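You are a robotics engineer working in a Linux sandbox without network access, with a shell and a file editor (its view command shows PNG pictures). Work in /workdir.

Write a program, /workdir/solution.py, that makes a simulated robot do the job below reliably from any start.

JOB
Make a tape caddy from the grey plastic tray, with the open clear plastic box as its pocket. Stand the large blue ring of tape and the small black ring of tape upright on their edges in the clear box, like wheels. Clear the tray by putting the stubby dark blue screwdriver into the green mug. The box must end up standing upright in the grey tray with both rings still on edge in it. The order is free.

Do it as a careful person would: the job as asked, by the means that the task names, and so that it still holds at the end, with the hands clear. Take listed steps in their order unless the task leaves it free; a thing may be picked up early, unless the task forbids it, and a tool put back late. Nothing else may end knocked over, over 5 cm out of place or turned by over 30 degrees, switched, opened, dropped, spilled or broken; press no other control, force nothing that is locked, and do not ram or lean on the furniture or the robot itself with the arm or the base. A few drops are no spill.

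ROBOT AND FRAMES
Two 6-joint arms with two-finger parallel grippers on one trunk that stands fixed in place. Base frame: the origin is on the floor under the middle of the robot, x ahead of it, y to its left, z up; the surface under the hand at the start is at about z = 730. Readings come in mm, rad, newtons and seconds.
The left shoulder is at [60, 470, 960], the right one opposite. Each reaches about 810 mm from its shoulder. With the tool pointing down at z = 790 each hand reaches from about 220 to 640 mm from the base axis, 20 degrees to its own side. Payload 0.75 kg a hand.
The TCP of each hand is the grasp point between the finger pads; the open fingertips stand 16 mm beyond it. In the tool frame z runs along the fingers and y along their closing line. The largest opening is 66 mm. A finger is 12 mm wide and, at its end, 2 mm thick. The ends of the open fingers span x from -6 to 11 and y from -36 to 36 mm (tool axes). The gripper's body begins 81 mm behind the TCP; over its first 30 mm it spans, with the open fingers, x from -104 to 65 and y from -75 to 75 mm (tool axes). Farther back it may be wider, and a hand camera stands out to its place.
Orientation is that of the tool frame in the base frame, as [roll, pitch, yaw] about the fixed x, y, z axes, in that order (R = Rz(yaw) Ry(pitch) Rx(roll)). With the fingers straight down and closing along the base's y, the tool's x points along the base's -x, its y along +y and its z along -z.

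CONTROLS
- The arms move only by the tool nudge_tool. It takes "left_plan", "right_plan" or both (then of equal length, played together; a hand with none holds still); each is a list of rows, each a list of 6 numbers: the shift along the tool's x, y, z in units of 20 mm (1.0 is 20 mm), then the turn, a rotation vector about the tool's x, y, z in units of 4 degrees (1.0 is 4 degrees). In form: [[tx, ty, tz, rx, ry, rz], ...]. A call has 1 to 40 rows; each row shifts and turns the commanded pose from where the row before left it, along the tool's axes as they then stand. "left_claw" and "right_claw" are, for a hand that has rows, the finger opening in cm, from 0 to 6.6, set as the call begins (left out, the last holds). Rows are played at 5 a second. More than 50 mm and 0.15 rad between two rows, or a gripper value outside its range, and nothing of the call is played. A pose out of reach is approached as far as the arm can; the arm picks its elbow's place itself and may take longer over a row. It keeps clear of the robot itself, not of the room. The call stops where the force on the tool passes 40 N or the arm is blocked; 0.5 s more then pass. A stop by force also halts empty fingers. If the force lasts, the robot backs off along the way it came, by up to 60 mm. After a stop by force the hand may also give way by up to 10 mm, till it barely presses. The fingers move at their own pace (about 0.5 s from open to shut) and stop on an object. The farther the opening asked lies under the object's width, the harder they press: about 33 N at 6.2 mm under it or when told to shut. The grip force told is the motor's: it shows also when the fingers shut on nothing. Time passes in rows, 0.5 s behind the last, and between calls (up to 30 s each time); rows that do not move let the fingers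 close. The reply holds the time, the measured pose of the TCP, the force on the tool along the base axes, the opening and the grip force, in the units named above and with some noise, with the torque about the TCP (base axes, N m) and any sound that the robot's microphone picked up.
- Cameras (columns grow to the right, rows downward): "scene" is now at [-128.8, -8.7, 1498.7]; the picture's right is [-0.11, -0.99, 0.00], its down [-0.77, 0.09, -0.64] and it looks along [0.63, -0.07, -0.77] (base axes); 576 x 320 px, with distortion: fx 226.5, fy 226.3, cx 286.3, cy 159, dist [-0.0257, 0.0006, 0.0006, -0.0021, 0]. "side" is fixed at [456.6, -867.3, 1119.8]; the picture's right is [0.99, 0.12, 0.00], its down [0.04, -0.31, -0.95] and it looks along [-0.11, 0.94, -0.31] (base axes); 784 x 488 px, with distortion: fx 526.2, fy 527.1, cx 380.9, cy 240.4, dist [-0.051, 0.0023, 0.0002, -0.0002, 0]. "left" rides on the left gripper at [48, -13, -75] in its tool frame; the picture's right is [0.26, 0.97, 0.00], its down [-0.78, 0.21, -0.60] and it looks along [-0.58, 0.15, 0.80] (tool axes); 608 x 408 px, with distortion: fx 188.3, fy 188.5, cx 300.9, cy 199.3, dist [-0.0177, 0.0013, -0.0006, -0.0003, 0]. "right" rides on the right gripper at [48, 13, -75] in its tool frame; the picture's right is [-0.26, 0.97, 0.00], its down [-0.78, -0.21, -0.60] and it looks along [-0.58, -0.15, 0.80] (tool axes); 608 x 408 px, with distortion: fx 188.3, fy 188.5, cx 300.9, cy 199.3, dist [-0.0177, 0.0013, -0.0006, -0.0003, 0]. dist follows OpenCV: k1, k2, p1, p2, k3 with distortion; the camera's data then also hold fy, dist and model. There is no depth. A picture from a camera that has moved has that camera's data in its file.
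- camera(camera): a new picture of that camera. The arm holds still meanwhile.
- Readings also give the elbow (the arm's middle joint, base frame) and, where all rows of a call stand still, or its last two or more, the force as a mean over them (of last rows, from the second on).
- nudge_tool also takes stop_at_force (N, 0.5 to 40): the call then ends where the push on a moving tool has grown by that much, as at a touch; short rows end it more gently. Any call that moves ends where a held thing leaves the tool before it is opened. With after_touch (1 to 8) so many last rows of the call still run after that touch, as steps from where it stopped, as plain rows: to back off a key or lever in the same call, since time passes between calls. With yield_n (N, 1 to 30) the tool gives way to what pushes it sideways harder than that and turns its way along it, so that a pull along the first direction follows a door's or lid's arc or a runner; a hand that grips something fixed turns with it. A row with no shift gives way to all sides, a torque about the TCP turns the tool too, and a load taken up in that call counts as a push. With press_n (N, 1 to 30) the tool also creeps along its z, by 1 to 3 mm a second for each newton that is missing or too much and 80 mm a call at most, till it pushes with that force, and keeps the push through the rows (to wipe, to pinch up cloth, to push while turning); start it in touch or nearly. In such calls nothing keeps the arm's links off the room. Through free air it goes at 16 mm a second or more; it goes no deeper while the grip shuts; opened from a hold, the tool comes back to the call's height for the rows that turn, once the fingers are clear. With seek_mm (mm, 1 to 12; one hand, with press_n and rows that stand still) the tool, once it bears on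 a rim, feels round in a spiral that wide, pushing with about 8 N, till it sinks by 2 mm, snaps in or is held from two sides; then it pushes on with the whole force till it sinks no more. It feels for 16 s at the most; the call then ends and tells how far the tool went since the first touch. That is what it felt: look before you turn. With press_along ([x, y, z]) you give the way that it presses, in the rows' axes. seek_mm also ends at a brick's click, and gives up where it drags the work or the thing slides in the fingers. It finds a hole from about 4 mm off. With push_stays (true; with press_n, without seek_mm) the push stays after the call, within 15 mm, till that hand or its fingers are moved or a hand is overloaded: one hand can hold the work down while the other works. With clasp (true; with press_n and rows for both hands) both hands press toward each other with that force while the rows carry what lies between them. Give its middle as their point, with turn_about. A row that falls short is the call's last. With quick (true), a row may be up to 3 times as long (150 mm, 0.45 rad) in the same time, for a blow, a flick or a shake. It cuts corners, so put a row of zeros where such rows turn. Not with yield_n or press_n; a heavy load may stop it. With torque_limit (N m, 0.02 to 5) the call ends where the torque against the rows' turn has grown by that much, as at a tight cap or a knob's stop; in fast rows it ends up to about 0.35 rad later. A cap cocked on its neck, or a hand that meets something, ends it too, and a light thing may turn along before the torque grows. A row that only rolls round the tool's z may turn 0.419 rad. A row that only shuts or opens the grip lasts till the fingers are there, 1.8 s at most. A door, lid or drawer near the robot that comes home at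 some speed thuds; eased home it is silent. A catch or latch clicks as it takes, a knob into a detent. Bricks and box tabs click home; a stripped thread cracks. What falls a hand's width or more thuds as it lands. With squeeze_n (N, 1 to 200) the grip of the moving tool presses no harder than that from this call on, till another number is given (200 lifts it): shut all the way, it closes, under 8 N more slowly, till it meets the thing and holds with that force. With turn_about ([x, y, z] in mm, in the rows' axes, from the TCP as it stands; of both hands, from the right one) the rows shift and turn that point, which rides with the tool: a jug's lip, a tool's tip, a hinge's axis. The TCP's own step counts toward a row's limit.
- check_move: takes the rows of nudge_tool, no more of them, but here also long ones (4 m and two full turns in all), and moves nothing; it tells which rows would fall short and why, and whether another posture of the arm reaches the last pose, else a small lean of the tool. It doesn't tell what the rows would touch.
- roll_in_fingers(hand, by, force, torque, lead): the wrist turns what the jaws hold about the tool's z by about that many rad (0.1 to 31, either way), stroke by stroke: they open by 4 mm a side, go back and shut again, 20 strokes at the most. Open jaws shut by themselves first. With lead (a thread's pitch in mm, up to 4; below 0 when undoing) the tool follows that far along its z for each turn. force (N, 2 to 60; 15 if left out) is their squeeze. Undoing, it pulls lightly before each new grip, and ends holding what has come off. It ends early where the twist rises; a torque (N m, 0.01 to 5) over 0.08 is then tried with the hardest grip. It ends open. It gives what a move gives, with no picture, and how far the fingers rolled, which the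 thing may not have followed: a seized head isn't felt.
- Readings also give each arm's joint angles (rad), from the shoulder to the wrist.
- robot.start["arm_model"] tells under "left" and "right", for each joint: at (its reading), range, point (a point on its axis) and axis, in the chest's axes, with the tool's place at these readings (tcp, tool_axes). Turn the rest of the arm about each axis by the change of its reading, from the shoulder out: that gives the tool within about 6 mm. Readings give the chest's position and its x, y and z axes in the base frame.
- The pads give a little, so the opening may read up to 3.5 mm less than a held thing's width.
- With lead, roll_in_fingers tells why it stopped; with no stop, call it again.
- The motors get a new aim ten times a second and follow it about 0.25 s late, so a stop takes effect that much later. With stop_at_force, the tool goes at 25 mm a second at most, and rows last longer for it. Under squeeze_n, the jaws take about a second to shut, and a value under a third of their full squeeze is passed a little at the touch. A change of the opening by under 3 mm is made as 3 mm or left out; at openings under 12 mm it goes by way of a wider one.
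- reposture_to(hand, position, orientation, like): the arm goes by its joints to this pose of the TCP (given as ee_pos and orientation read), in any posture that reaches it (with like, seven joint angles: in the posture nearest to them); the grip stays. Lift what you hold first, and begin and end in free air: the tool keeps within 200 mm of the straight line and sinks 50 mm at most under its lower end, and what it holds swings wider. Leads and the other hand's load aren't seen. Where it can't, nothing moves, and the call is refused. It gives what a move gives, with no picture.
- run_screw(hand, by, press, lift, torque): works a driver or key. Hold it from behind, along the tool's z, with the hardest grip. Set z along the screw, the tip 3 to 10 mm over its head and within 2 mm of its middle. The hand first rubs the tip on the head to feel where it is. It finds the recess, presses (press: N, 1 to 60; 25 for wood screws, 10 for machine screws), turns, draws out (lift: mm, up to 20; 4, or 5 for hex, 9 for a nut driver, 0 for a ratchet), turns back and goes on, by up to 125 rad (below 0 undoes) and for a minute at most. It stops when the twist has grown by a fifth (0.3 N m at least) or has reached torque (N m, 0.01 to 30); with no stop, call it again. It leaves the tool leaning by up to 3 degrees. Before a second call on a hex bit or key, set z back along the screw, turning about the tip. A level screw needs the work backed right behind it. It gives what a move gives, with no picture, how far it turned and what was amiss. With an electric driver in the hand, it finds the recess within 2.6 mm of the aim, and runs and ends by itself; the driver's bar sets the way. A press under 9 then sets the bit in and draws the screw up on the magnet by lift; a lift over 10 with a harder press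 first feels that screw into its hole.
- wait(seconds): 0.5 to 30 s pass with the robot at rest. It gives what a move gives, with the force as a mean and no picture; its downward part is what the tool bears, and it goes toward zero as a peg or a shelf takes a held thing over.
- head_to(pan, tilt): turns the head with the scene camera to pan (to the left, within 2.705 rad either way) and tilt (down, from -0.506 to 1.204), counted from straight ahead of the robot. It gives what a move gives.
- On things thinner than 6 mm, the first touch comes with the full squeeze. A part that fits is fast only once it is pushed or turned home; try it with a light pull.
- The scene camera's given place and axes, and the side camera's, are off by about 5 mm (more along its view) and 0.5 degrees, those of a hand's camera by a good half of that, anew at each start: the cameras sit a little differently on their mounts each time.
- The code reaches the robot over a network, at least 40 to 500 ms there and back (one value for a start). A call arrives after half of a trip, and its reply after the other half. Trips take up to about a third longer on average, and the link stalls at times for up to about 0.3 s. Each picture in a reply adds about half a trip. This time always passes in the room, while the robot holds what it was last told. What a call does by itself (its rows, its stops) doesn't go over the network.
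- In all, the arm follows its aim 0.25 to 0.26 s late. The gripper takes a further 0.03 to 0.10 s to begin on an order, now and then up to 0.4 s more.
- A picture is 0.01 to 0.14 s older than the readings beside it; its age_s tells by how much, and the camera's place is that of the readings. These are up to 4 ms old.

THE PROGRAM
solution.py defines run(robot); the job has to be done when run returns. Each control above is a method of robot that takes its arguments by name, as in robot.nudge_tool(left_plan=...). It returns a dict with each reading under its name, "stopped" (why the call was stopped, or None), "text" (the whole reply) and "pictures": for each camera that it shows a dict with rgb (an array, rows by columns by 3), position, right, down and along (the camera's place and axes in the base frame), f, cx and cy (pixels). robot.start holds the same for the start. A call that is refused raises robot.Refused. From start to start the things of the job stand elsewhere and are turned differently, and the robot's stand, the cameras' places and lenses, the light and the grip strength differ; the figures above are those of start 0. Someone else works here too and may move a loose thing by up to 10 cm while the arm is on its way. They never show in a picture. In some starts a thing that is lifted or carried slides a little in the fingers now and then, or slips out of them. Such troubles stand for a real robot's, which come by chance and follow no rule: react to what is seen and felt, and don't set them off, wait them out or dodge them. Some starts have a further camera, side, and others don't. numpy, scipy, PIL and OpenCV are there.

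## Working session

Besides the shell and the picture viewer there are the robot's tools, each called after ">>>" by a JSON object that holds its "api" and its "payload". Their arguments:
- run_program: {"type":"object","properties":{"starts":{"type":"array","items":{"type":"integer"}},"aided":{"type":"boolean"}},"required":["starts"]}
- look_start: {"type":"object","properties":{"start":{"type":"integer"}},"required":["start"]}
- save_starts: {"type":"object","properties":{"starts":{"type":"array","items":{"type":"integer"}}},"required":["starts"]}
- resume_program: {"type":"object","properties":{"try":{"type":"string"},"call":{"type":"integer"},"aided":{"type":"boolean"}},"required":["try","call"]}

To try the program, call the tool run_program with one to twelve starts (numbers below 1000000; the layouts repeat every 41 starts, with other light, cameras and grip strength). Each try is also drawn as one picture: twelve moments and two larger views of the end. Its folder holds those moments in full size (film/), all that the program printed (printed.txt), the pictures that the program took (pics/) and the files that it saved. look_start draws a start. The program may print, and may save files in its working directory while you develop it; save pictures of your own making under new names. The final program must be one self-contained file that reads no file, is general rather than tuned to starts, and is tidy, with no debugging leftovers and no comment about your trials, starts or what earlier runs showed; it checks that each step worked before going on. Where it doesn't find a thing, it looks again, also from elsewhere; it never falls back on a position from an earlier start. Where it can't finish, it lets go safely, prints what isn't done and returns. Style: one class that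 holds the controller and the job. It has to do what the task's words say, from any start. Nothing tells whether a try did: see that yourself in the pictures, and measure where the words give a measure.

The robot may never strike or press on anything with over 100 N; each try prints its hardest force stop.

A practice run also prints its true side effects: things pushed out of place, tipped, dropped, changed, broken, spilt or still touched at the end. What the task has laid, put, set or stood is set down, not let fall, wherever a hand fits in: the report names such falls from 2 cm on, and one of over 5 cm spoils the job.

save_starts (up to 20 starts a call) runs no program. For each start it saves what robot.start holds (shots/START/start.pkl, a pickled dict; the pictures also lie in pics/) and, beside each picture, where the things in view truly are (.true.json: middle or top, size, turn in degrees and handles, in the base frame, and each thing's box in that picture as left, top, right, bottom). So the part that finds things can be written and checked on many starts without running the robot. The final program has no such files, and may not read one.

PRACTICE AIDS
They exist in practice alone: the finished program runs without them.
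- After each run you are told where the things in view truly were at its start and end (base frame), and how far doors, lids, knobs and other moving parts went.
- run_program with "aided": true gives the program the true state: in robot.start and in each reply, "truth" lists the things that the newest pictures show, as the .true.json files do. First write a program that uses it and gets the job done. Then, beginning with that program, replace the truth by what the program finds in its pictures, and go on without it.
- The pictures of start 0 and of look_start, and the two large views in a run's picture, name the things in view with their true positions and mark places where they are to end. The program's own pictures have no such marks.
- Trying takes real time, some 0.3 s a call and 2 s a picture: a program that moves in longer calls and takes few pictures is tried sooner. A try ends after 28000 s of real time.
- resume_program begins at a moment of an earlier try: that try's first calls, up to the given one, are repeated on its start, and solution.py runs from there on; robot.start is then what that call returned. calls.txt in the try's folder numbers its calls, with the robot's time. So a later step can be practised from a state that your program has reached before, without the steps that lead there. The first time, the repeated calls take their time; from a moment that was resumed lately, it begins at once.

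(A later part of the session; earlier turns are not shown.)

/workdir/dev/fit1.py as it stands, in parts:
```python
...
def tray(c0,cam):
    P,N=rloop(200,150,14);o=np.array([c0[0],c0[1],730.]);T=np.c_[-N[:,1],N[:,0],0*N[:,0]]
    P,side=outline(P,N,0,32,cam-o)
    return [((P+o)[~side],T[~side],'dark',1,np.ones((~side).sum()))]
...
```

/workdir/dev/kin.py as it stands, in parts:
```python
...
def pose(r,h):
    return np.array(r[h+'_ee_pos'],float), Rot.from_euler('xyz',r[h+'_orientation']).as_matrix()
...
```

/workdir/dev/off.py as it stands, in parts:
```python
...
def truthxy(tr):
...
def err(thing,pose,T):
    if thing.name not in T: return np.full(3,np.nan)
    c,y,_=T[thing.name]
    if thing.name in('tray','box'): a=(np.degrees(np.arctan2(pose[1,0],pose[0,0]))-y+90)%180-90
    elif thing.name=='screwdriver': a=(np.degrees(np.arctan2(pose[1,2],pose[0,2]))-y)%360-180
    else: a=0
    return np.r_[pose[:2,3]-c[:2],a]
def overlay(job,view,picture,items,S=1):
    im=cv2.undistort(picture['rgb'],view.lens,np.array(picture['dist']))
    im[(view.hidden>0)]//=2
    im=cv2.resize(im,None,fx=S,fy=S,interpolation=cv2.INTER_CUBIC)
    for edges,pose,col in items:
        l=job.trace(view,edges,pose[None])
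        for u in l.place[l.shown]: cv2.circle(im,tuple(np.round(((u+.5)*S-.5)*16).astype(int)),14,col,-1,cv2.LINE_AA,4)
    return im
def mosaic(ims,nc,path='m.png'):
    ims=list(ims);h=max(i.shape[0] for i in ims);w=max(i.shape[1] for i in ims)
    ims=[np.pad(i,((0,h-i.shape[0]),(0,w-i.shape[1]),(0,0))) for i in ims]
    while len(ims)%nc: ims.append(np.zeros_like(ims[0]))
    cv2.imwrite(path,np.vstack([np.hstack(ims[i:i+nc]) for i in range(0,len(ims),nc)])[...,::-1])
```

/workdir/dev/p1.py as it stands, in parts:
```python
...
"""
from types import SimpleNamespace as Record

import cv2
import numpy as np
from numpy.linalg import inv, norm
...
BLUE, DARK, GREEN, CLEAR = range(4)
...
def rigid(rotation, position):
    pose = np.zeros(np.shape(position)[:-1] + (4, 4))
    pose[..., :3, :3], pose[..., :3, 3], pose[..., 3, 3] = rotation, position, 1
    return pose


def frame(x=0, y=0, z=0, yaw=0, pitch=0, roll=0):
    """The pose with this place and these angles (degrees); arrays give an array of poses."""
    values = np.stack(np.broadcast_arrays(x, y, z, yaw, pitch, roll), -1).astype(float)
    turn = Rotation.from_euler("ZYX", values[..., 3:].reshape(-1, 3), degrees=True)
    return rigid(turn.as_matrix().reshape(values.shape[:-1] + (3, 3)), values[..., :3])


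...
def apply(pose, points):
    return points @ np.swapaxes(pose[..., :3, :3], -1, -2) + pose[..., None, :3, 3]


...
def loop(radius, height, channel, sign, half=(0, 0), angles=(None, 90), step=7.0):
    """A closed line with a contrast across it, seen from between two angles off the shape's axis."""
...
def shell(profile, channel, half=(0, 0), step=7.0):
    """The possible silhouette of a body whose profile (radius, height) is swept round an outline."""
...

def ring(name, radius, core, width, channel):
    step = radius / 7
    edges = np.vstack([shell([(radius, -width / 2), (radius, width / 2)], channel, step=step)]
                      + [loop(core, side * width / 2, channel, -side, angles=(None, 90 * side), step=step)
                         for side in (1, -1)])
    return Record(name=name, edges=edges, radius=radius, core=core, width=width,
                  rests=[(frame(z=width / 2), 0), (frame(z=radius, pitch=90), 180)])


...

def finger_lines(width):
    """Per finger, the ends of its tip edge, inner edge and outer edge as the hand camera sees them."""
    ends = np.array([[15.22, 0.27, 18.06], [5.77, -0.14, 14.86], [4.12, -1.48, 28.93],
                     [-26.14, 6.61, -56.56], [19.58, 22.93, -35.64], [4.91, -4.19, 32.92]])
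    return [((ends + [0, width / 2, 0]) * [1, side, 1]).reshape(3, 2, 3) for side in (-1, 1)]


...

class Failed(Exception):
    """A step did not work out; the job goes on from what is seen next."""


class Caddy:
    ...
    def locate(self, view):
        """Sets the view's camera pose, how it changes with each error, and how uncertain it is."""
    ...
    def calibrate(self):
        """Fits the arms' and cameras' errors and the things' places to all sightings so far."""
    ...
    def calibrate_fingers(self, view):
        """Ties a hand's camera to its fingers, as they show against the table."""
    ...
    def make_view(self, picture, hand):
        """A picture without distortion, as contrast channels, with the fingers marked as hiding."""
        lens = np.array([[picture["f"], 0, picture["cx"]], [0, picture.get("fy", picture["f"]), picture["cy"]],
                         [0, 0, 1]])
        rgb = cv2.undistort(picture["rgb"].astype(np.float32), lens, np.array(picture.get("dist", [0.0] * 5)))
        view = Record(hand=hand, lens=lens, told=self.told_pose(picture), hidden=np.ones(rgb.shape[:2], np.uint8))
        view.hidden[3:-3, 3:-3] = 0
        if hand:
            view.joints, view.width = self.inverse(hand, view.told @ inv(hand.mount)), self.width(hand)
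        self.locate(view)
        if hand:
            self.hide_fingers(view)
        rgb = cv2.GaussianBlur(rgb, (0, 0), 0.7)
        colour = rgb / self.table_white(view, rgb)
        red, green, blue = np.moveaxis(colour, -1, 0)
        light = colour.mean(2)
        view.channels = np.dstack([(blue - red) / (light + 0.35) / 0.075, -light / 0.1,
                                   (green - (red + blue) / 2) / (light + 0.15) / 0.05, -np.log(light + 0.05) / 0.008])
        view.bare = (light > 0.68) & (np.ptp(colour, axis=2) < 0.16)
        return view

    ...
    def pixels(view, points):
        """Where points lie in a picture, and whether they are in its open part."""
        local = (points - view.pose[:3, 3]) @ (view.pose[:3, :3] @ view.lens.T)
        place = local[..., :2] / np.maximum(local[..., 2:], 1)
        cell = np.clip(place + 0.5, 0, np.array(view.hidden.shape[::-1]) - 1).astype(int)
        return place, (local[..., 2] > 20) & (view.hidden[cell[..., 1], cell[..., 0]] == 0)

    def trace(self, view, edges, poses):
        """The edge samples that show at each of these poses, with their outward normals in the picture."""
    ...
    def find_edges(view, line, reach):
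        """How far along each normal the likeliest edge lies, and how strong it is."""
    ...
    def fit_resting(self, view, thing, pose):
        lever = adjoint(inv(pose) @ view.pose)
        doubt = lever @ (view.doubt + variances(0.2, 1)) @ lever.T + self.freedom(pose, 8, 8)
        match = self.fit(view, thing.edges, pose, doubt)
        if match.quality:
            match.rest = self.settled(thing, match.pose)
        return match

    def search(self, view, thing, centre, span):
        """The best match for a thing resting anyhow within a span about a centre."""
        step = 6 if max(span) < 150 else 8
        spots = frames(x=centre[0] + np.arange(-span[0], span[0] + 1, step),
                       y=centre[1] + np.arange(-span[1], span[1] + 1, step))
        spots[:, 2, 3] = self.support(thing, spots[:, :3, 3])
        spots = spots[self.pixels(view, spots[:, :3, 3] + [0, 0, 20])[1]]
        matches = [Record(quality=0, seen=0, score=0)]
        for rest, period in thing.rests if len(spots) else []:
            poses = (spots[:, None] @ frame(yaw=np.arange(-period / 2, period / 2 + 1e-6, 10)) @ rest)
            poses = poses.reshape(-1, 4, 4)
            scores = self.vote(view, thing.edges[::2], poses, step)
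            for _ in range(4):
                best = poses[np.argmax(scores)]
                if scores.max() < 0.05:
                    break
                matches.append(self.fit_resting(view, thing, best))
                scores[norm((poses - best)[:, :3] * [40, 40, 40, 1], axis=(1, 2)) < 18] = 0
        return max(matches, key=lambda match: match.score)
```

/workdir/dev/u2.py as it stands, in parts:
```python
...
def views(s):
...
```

View /workdir/dev/m.png

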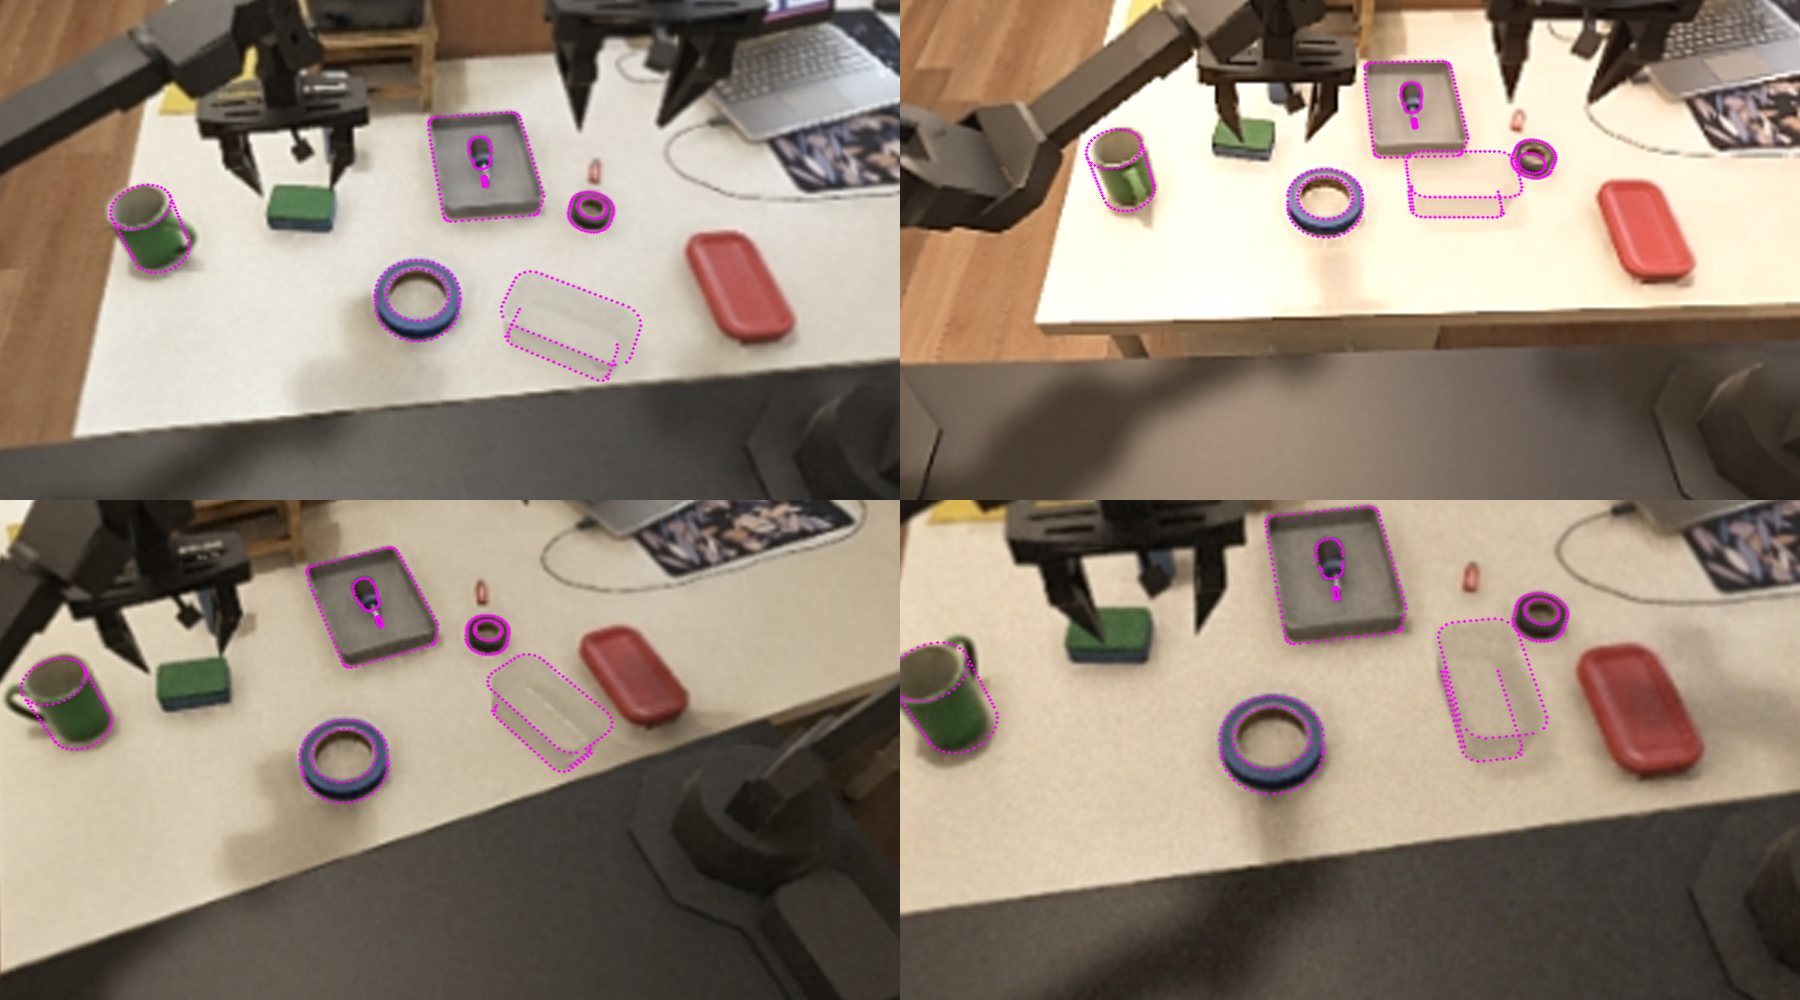

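```bash
cd /workdir/dev; cat > u3.py <<'E'
from u2 import *
import u2
items={'mug':[],'screwdriver':[],'tray':[]}
for s in (0,1,3,8):
    L=pickle.load(open(f'../runs/004_start{s}/log.pkl','rb'));cal=pickle.load(open(f'cal{s}.pkl','rb'))
    job=Caddy(NS(start=L[0]));T=truthxy(L[0]['truth'])
    for c in cal:
        T.update(truthxy(L[c['i']]['truth']))
        if np.sqrt(np.diag(np.linalg.inv(c['H']+np.eye(6)*1e-6)))[3:].max()>2.5: continue
        h=job.right if c['h']=='right' else job.left;pic=L[c['i']]['pictures'][c['h']]
        v=job.make_view(pic,h);v.pose=rigid(c['true'][1],c['true'][0])
        for th in (job.mug,job.driver):
            cc,y,_=T[th.name];pose=frame(cc[0],cc[1],730) if th is job.mug else frame(cc[0],cc[1],750.3,y+180,90)
            l=job.trace(v,th.edges,pose[None])
            if l.shown.mean()>.97:
                u=l.place.mean(0);r=np.ptp(l.place,axis=0).max()*.75;S=8
                im=np.pad(overlay(job,v,pic,[(th.edges,pose,(255,0,255))],S),((900,900),(900,900),(0,0)))
                x0,y0=((u-r)*S+900).astype(int);n=int(2*r*S)
                items[th.name].append((norm(v.pose[:3,3]-cc),cv2.resize(im[y0:y0+n,x0:x0+n],(400,400),interpolation=cv2.INTER_AREA)))
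mosaic([i for k in('mug','screwdriver') for d,i in sorted(items[k],key=lambda a:a[0])[:8]],4)
E
python3 u3.py
```

```text
(no output)
```

View /workdir/dev/m.png

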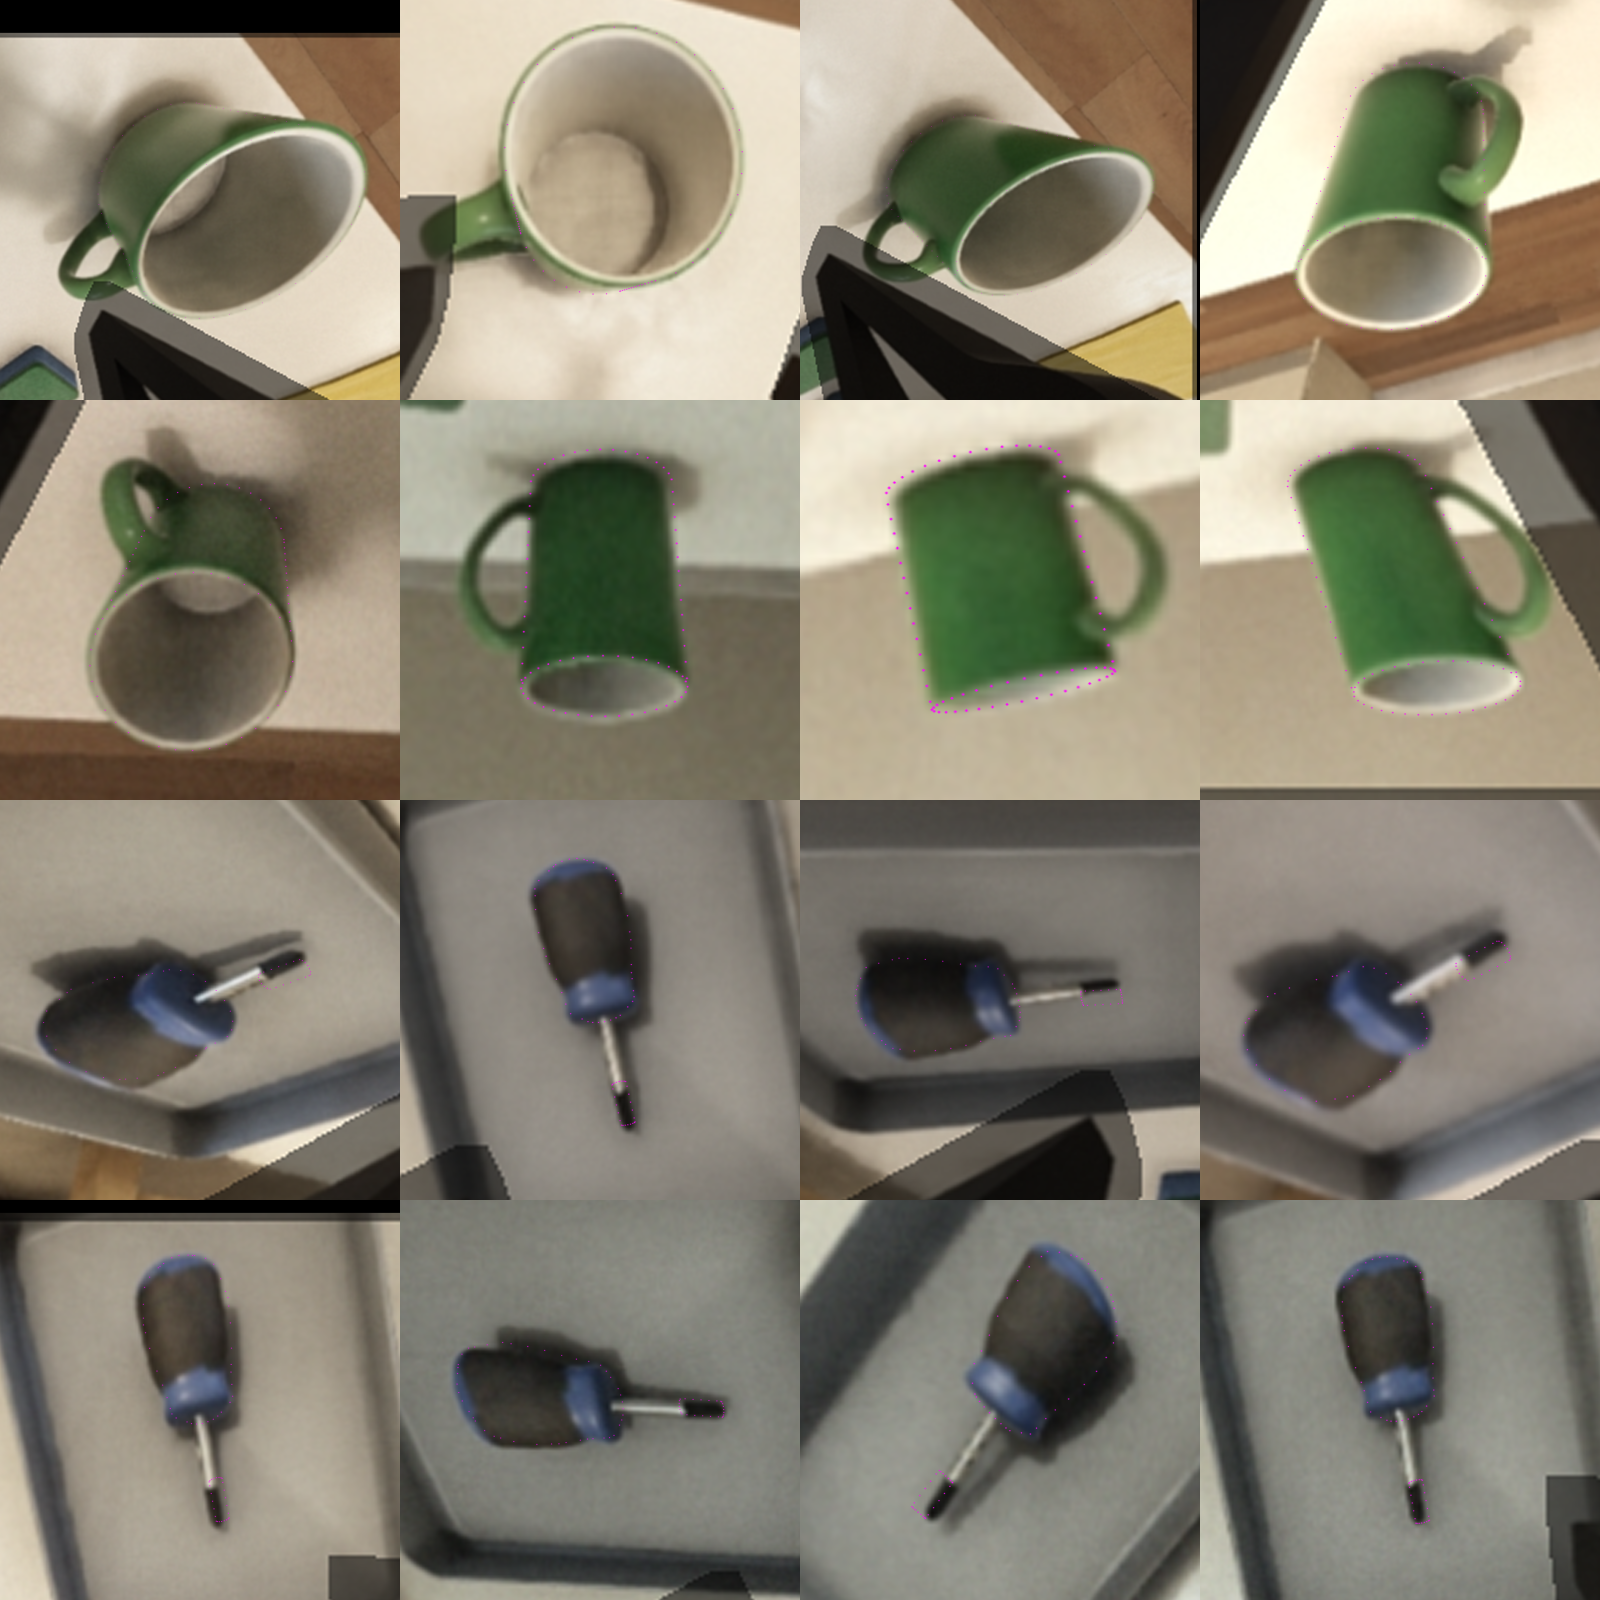

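```bash
cd /workdir/dev; cat > u4.py <<'E'
from u2 import *
acc=defaultdict(list);mm=np.arange(-9,7.1,1.);sil=defaultdict(list)
for s in (0,1,3,8):
    for job,v,T in views(s):
        c,y,_=T['mug'];pose=frame(c[0],c[1],730)
        if norm(v.pose[:3,3]-c)<330:
            e=loop(39,95,DARK,1)
            P=apply(pose,e[:,:3]);N=np.cross(e[:,3:6],[0,0,1])@pose[:3,:3].T
            d=v.pose[:3,3]-P;ang=np.degrees(np.arctan2((d*N).sum(1),d[:,2]))
            uv,ok=job.pixels(v,P[:,None]+mm[:,None]*N[:,None]);val=cv2.remap(v.channels[...,1].copy(),uv.astype(np.float32),None,1)
            for a,x,o in zip(ang,val,ok.all(1)):
                if o: acc['rim',int(np.digitize(a,[-40,-15,10,40]))].append(x[:-1]-x[1:])
        for th,edges in ((job.mug,shell([(39,0),(39,95)],DARK)),(job.driver,job.driver.edges),(job.tray,job.tray.edges),(job.blue,job.blue.edges),(job.black,job.black.edges)):
            cc,y,_=T[th.name]
            pose={'mug':frame(cc[0],cc[1],730),'tray':frame(cc[0],cc[1],730),'screwdriver':frame(cc[0],cc[1],750.5,y+180,90),'blue ring':frame(cc[0],cc[1],742.5),'black ring':frame(cc[0],cc[1],739.5)}[th.name]
            if norm(v.pose[:3,3]-cc)>330: continue
            l=job.trace(v,edges,pose[None]);o,st=job.find_edges(v,l,4);dep=(l.points-v.pose[:3,3])@v.pose[:3,2]
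            mmo=o*dep/v.lens[0,0]/norm(l.planes,axis=1);loc=apply(inv(pose),l.points)
            for p,a,b,k,sg in zip(loc,mmo,st,l.shown,l.sign):
                if k: sil[th.name,int(sg),int(round(p[2]/(16 if th is job.mug else 5)))*(16 if th is job.mug else 5)].append((a,b))
print(' '*16,(mm[1:]+mm[:-1])/2)
for k in sorted(acc): print(k,'%4d'%len(acc[k]),np.median(acc[k],0).round(1))
for k in sorted(sil): a=np.array(sil[k]);print(k,len(a),np.percentile(a[:,0],[25,50,75]).round(1),np.median(a[:,1]).round(1))
E
python3 u4.py
```

```text
                 [-8.5 -7.5 -6.5 -5.5 -4.5 -3.5 -2.5 -1.5 -0.5  0.5  1.5  2.5  3.5  4.5  5.5  6.5]
('rim', 0)   76 [ 0.1  0.2  0.4  0.7  1.2  1.   0.4 -0.2 -1.  -0.7 -0.1  0.  -0.  -0.  -0.  -0. ]
('rim', 1)  123 [ 0.1  0.1  0.2  0.4  0.8  1.2  0.7 -0.2 -0.3  0.6  0.4  0.   0.  -0.   0.   0. ]
('rim', 2)  127 [ 0.1  0.1  0.2  0.2  0.4  0.7  1.   0.  -1.2 -0.9  0.8  0.5  0.1  0.   0.   0. ]
('rim', 3)  157 [ 0.   0.1  0.1  0.1  0.1  0.3  1.2  1.3 -0.9 -2.  -1.  -0.1  0.2  0.2  0.1  0.1]
('rim', 4)   29 [-0.  -0.  -0.  -0.  -0.   0.3  1.2  2.   0.2 -1.6 -1.2 -0.9 -0.6 -0.2 -0.   0. ]
('black ring', -1, 10) 1489 [0.1 0.2 0.5] 1.2
('black ring', 1, -10) 963 [-1.2 -0.5 -0. ] 1.1
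('black ring', 1, -5) 108 [-1.4 -0.9 -0.4] 1.1
('black ring', 1, 0) 215 [-0.9 -0.5 -0.1] 1.2
('black ring', 1, 5) 104 [-0.4 -0.1  0. ] 1.4
('black ring', 1, 10) 1418 [-0.2 -0.   0.1] 1.7
('blue ring', -1, 10) 1581 [0.  0.4 0.9] 1.8
('blue ring', 1, -10) 884 [-2.2 -1.6 -1.1] 1.3
('blue ring', 1, 0) 83 [-1.1 -0.7 -0.3] 1.5
('blue ring', 1, 10) 1375 [-0.6 -0.3 -0.1] 1.4
('mug', 1, 0) 317 [-2.7 -0.4  2.8] 0.3
('mug', 1, 16) 120 [-2.5 -1.6 -0.3] 0.5
('mug', 1, 32) 80 [-2.2 -1.2 -0.2] 0.7
('mug', 1, 48) 78 [-1.3 -0.4  0.3] 0.8
('mug', 1, 64) 112 [-0.7  0.1  0.9] 1.0
('mug', 1, 80) 71 [-0.1  1.1  1.4] 1.3
('mug', 1, 96) 328 [-2.7  0.2  1.2] 1.0
('screwdriver', 1, -50) 307 [-1.9 -0.3  1.2] 0.8
('screwdriver', 1, -45) 153 [-2.4  0.6  2.3] 1.1
('screwdriver', 1, -40) 75 [-2.4  0.1  2.2] 1.2
('screwdriver', 1, -35) 153 [-2.5  0.3  2.3] 0.9
('screwdriver', 1, -30) 303 [-3.1 -1.9 -0.7] 1.0
('screwdriver', 1, -5) 238 [-2.8 -0.6  1.3] 0.6
('screwdriver', 1, 0) 208 [-0.7  0.3  1.6] 0.5
('screwdriver', 1, 5) 63 [-3.7 -0.7  0.3] 0.3
('screwdriver', 1, 10) 73 [-2.8  0.2  1.3] 0.6
('screwdriver', 1, 15) 58 [-0.   1.1  1.6] 0.9
('screwdriver', 1, 20) 15 [-0.7  1.   1.6] 0.9
('screwdriver', 1, 25) 58 [-0.9  1.   1.5] 0.9
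('screwdriver', 1, 30) 92 [-1.   0.8  1.7] 1.0
('screwdriver', 1, 35) 57 [-0.2  0.7  2.4] 1.2
('screwdriver', 1, 40) 198 [-0.2  0.4  1.7] 1.0
('screwdriver', 1, 45) 98 [-1.5 -0.2  0.5] 0.7
('screwdriver', 1, 50) 50 [-1.3 -0.7  0.1] 0.8
('tray', 1, 0) 657 [-3.1 -2.2  0.7] 0.3
('tray', 1, 5) 55 [-1.4 -0.7  0.7] 0.5
('tray', 1, 15) 54 [-0.6  0.3  1.1] 0.7
('tray', 1, 25) 51 [-1.   0.1  0.7] 0.8
('tray', 1, 30) 1465 [-1.  -0.2  0.1] 1.0
```

```bash
cd /workdir/dev; python3 - <<'E'
s=open('p1.py').read()
a=s.index('def ring(');b=s.index('def finger_lines(')
s=s[:a]+'''def ring(name, radius, core, width, channel, tint):
    step = radius / 7
    edges = np.vstack([shell([(radius, -width / 2), (radius, width / 2)], channel, step=step)]
                      + [loop(core, side * width / 2, channel, -side, angles=(None, 90 * side), step=step)
                         for side in (1, -1)])
    return Record(name=name, edges=edges, radius=radius, core=core, width=width, tint=(channel, tint), sure=0.6,
                  rests=[(frame(z=width / 2), 0), (frame(z=radius, pitch=90), 180)])


def job_things():
    """The things' edges and colours, and their ways of resting, each with the turn after which it repeats."""
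    handle = [(8, -5), (13.5, -1), (14, 8), (17, 18), (18, 31), (16, 41), (9, 47)]
    mug = shell([(36.5, 2), (40, 92)], DARK)
    return [
        Record(name="tray", rests=[(frame(), 180)], tint=(DARK, -11.5), sure=0.6,
               edges=shell([(11, 0), (14, 32)], DARK, (86, 61), 10)),
        ring("blue ring", 55.8, 41.6, 25, BLUE, 2.5),
        ring("black ring", 31, 20.7, 19, DARK, -6.5),
        Record(name="mug", rests=[(frame(), 0)], tint=(GREEN, 3), sure=0.5,
               edges=np.vstack([mug[mug[:, 2] < 90], loop(38.9, 94, DARK, -1, angles=(-10, 89)),
                                loop(36.2, 93.6, DARK, 1, angles=(-60, 60))])),
        Record(name="screwdriver", rests=[(frame(z=16.5, pitch=90), 360)], tint=(DARK, -6), sure=0.55,
               edges=np.vstack([shell(handle, DARK, step=5), shell([(2.8, -47.5), (2.8, -33)], DARK, step=4)])),
        Record(name="box", rests=[(frame(), 180)], tint=(CLEAR, -99), sure=0.5,
               edges=np.vstack([loop(24.4, 60, CLEAR, 1, (57, 21), (-89, 20)),
                                loop(23.7, 61, CLEAR, -1, (57, 21), (28, 89)),
                                loop(13.5, 2, CLEAR, -1, (54, 18), (-25, 22)),
                                loop(17.2, 2, CLEAR, 1, (54, 18), (6, 89))])),
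    ]


'''+s[b:]
s=s.replace("-light / 0.1,","-light / 0.07,")
s=s.replace('''        spots = spots[self.pixels(view, spots[:, :3, 3] + [0, 0, 20])[1]]
''','''        middles = spots[:, :3, 3] + [0, 0, 25]
        place, shown = self.pixels(view, middles)
        plain = (view.channels[..., thing.tint[0]] < thing.tint[1]) | (view.hidden > 0)
        away = cv2.distanceTransform(plain.astype(np.uint8), cv2.DIST_L2, 3)[tuple(place[shown].astype(int).T[::-1])]
        spots = spots[shown][away * norm(middles[shown] - view.pose[:3, 3], axis=1) / view.lens[0, 0] < 55]
''')
s+='''
    def observe(self, view, wanted=()):
        """Follows all things that the view shows, searches it for the wanted ones, and returns those seen."""
        seen = []
        for thing in self.things:
            if any(hand.held is thing for hand in self.hands):
                continue
            for span in (0, 45, 130, None) if thing in wanted else (0,):
                if span is None:
                    match = self.search(view, thing, (500, -100), (300, 520))
                elif thing.pose is None:
                    continue
                elif span:
                    match = self.search(view, thing, thing.pose[:2, 3], (span, span))
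                elif norm(np.sqrt(np.diag(view.doubt)) * [300, 300, 300, 1, 1, 1]) < 8:
                    match = self.fit_resting(view, thing, thing.pose)
                else:
                    continue
                if match.seen > 0.45 and match.quality > thing.sure + (0.1 if span != 0 else 0):
                    self.note(view, thing, match)
                    self.calibrate()
                    self.locate(view)
                    seen.append(thing)
                    break
        return seen
'''
s=s.replace("from types import SimpleNamespace as Record\n\n","")
s=s.replace("class Failed(Exception):","class Failed(Exception):",1)
s=s.replace("import cv2\n","from types import SimpleNamespace as Record\n\nimport cv2\n",1)
s=s.replace("if thing in wanted else","if thing.name in [other.name for other in wanted] else")
open('p1.py','w').write(s)
E
cat > u5.py <<'E'
from off import *
from p1 import *
s=int(sys.argv[1])
L=pickle.load(open(f'../runs/004_start{s}/log.pkl','rb'));cal={c['i']:c for c in pickle.load(open(f'cal{s}.pkl','rb'))}
class D(Caddy):
    def note(s,v,th,m):
        old=th.mark;super().note(v,th,m);s.txt+=' %s%s %.2f/%.1f'%(th.name[:3],'*' if th.mark is not old else '',m.quality,m.seen)
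job=D(NS(start=L[0]));T=truthxy(L[0]['truth']);n={}
for i,r in enumerate(L):
    T.update(truthxy(r.get('truth',[])))
    for name,h in (('scene',None),('right',job.right),('left',job.left)):
        if i and name in r['pictures']:
            t=time.time();v=job.make_view(r['pictures'][name],h);job.txt='';n[name]=n.get(name,0)+1
            if h and n[name]==1: job.txt+=' fingers %s'%job.calibrate_fingers(v)
            want=[th for th in job.things if th.pose is None or (n[name]<3 and job.pixels(v,th.pose[:3,3])[1])]
            job.observe(v,want)
            print('%3d'%i,name[0],'%.1fs'%(time.time()-t),'%4.1f'%norm(np.sqrt(np.diag(v.doubt))*[300,300,300,1,1,1]),job.txt)
            if n[name] in (1,3,6,14,30): print('      err',*[th.name[:3]+str(err(th,th.pose,T).round(1)) for th in job.things if th.pose is not None])
for h in job.hands: e=job.errors[h.slots];print(np.degrees(e[:6]),e[6:9],np.degrees(e[9:12]),e[12:])
E
python3 u5.py 1
```

```text
  3 s 12.9s  9.1  tra* 1.00/1.0 blu* 0.85/1.0 bla* 0.73/1.0 mug* 0.84/1.0 scr* 0.90/1.0 box* 0.70/1.0
      err tra[13.   4.7  0.6] blu[8.6 5.  0. ] bla[11.1  2.6  0. ] mug[10.5  8.8  0. ] scr[ 8.3  5.9 -1.7] box[11.6  4.  -0.8]
  6 r 0.7s  8.6  fingers True blu 1.00/0.6 bla 0.99/0.9 box 0.88/0.9
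      err tra[8.4 1.2 0.5] blu[5.5 1.6 0. ] bla[ 6.7 -0.2  0. ] mug[6.6 4.8 0. ] scr[ 3.6  2.3 -1.8] box[ 5.6 -0.  -0.4]
  8 r 6.1s 10.2  bla 0.94/1.0
 10 r 0.0s  9.6 
      err tra[9.7 1.6 0.5] blu[6.8 1.9 0. ] bla[8.2 0.6 0. ] mug[7.6 5.3 0. ] scr[ 4.9  2.7 -1.8] box[ 6.8  0.1 -0.4]
 12 r 0.1s  8.2 
 14 r 0.0s  9.4 
 16 r 0.0s  8.3 
      err tra[9.7 1.6 0.5] blu[6.8 1.9 0. ] bla[8.2 0.6 0. ] mug[7.6 5.3 0. ] scr[ 4.9  2.7 -1.8] box[ 6.8  0.1 -0.4]
 18 r 0.0s  9.0 
 20 r 0.0s  9.9 
 22 r 0.0s 10.0 
 24 r 0.1s  9.5 
 26 r 0.0s  9.4 
 28 r 0.0s  9.3 
 30 r 0.1s  8.8 
 32 r 0.1s  9.1 
      err tra[9.7 1.6 0.5] blu[6.8 1.9 0. ] bla[8.2 0.6 0. ] mug[7.6 5.3 0. ] scr[ 4.9  2.7 -1.8] box[ 6.8  0.1 -0.4]
 34 r 0.1s  9.8 
 36 r 0.1s  8.6 
 38 r 0.0s 10.1 
 40 r 0.0s  9.2 
 42 r 0.0s  9.5 
 44 r 0.0s  9.8 
 46 r 0.0s  8.7 
 48 r 0.0s  9.2 
 50 r 0.0s  8.1 
 52 r 0.0s  8.8 
 54 r 0.1s  9.8 
 56 r 0.0s  9.6 
 58 r 0.0s  8.9 
 60 r 0.1s  9.0 
 62 r 0.0s  9.5 
 64 r 0.0s  8.7 
      err tra[9.7 1.6 0.5] blu[6.8 1.9 0. ] bla[8.2 0.6 0. ] mug[7.6 5.3 0. ] scr[ 4.9  2.7 -1.8] box[ 6.8  0.1 -0.4]
 68 l 1.7s  6.8  fingers True blu 1.00/1.0 mug 0.98/0.7 box 0.77/0.9
      err tra[5.3 6.5 0.7] blu[2.  5.7 0. ] bla[5.4 5.6 0. ] mug[1.  7.2 0. ] scr[ 0.5  7.5 -1.6] box[ 3.2  5.1 -0.1]
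 70 l 0.0s  6.2  blu 1.00/0.8
 72 l 0.1s  5.4  tra 0.94/0.7 blu 1.00/0.6 mug 0.74/0.7 scr 0.66/1.0
      err tra[0.6 8.3 1. ] blu[1.9 5.6 0. ] bla[6.7 6.2 0. ] mug[-0.8  7.8  0. ] scr[-5.  13.1 -4.2] box[4.1 5.5 0.2]
 74 l 0.1s  5.1  scr 0.82/0.8
 76 l 0.1s  4.9  tra 1.00/1.0 blu 1.00/0.6 bla 0.66/1.0 scr 0.85/1.0 box 0.73/0.5
 78 l 0.1s  4.8  mug 0.83/1.0
      err tra[1.7 8.4 1. ] blu[1.2 5.7 0. ] bla[6.  6.2 0. ] mug[-2.1  8.9  0. ] scr[-3.3 16.  -4.4] box[3.7 5.5 0.3]
 80 l 0.1s  4.6  blu 1.00/1.0 bla 0.71/1.0 box* 0.50/1.0
 82 l 0.1s  4.6  tra 1.00/0.5 blu 1.00/0.8 scr 0.63/0.8
 84 l 0.1s  4.3  blu 1.00/0.9 mug 0.87/0.8 box 0.73/0.6
 86 l 0.1s  4.2  blu 1.00/0.5 mug 0.86/0.9
 88 l 0.1s  4.2  blu 1.00/1.0 mug 0.78/1.0 scr 0.69/1.0
 90 l 0.1s  4.1  blu 1.00/0.7 mug 0.80/0.5 box 0.56/1.0
 92 l 0.1s  4.2  tra 0.83/0.6 blu 1.00/0.7 scr 0.62/0.8
 94 l 0.1s  4.1  tra 0.96/0.8 mug 0.65/0.9 scr 0.76/1.0
      err tra[0.6 7.6 1.7] blu[2.3 5.  0. ] bla[6.  5.1 0. ] mug[-1.   6.3  0. ] scr[ 0.  13.6 -3.9] box[5.8 1.6 1. ]
 97 s 0.1s  7.0  tra 1.00/1.0 blu 0.86/1.0 bla 0.72/1.0 mug 0.83/1.0 scr 0.90/1.0 box 0.68/1.0
[ 0.34  0.06 -0.14 -0.37 -1.06  1.61] [-0.38  2.08 -0.32] [-0.11 -0.07 -0.07] [-1.69  0.08  2.11]
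[ 0.02 -0.04  0.14  2.07  2.26 -2.34] [ 3.15 -0.36  1.37] [-0.25 -0.09  0.06] [ 1.62 -0.84 -5.55]
```

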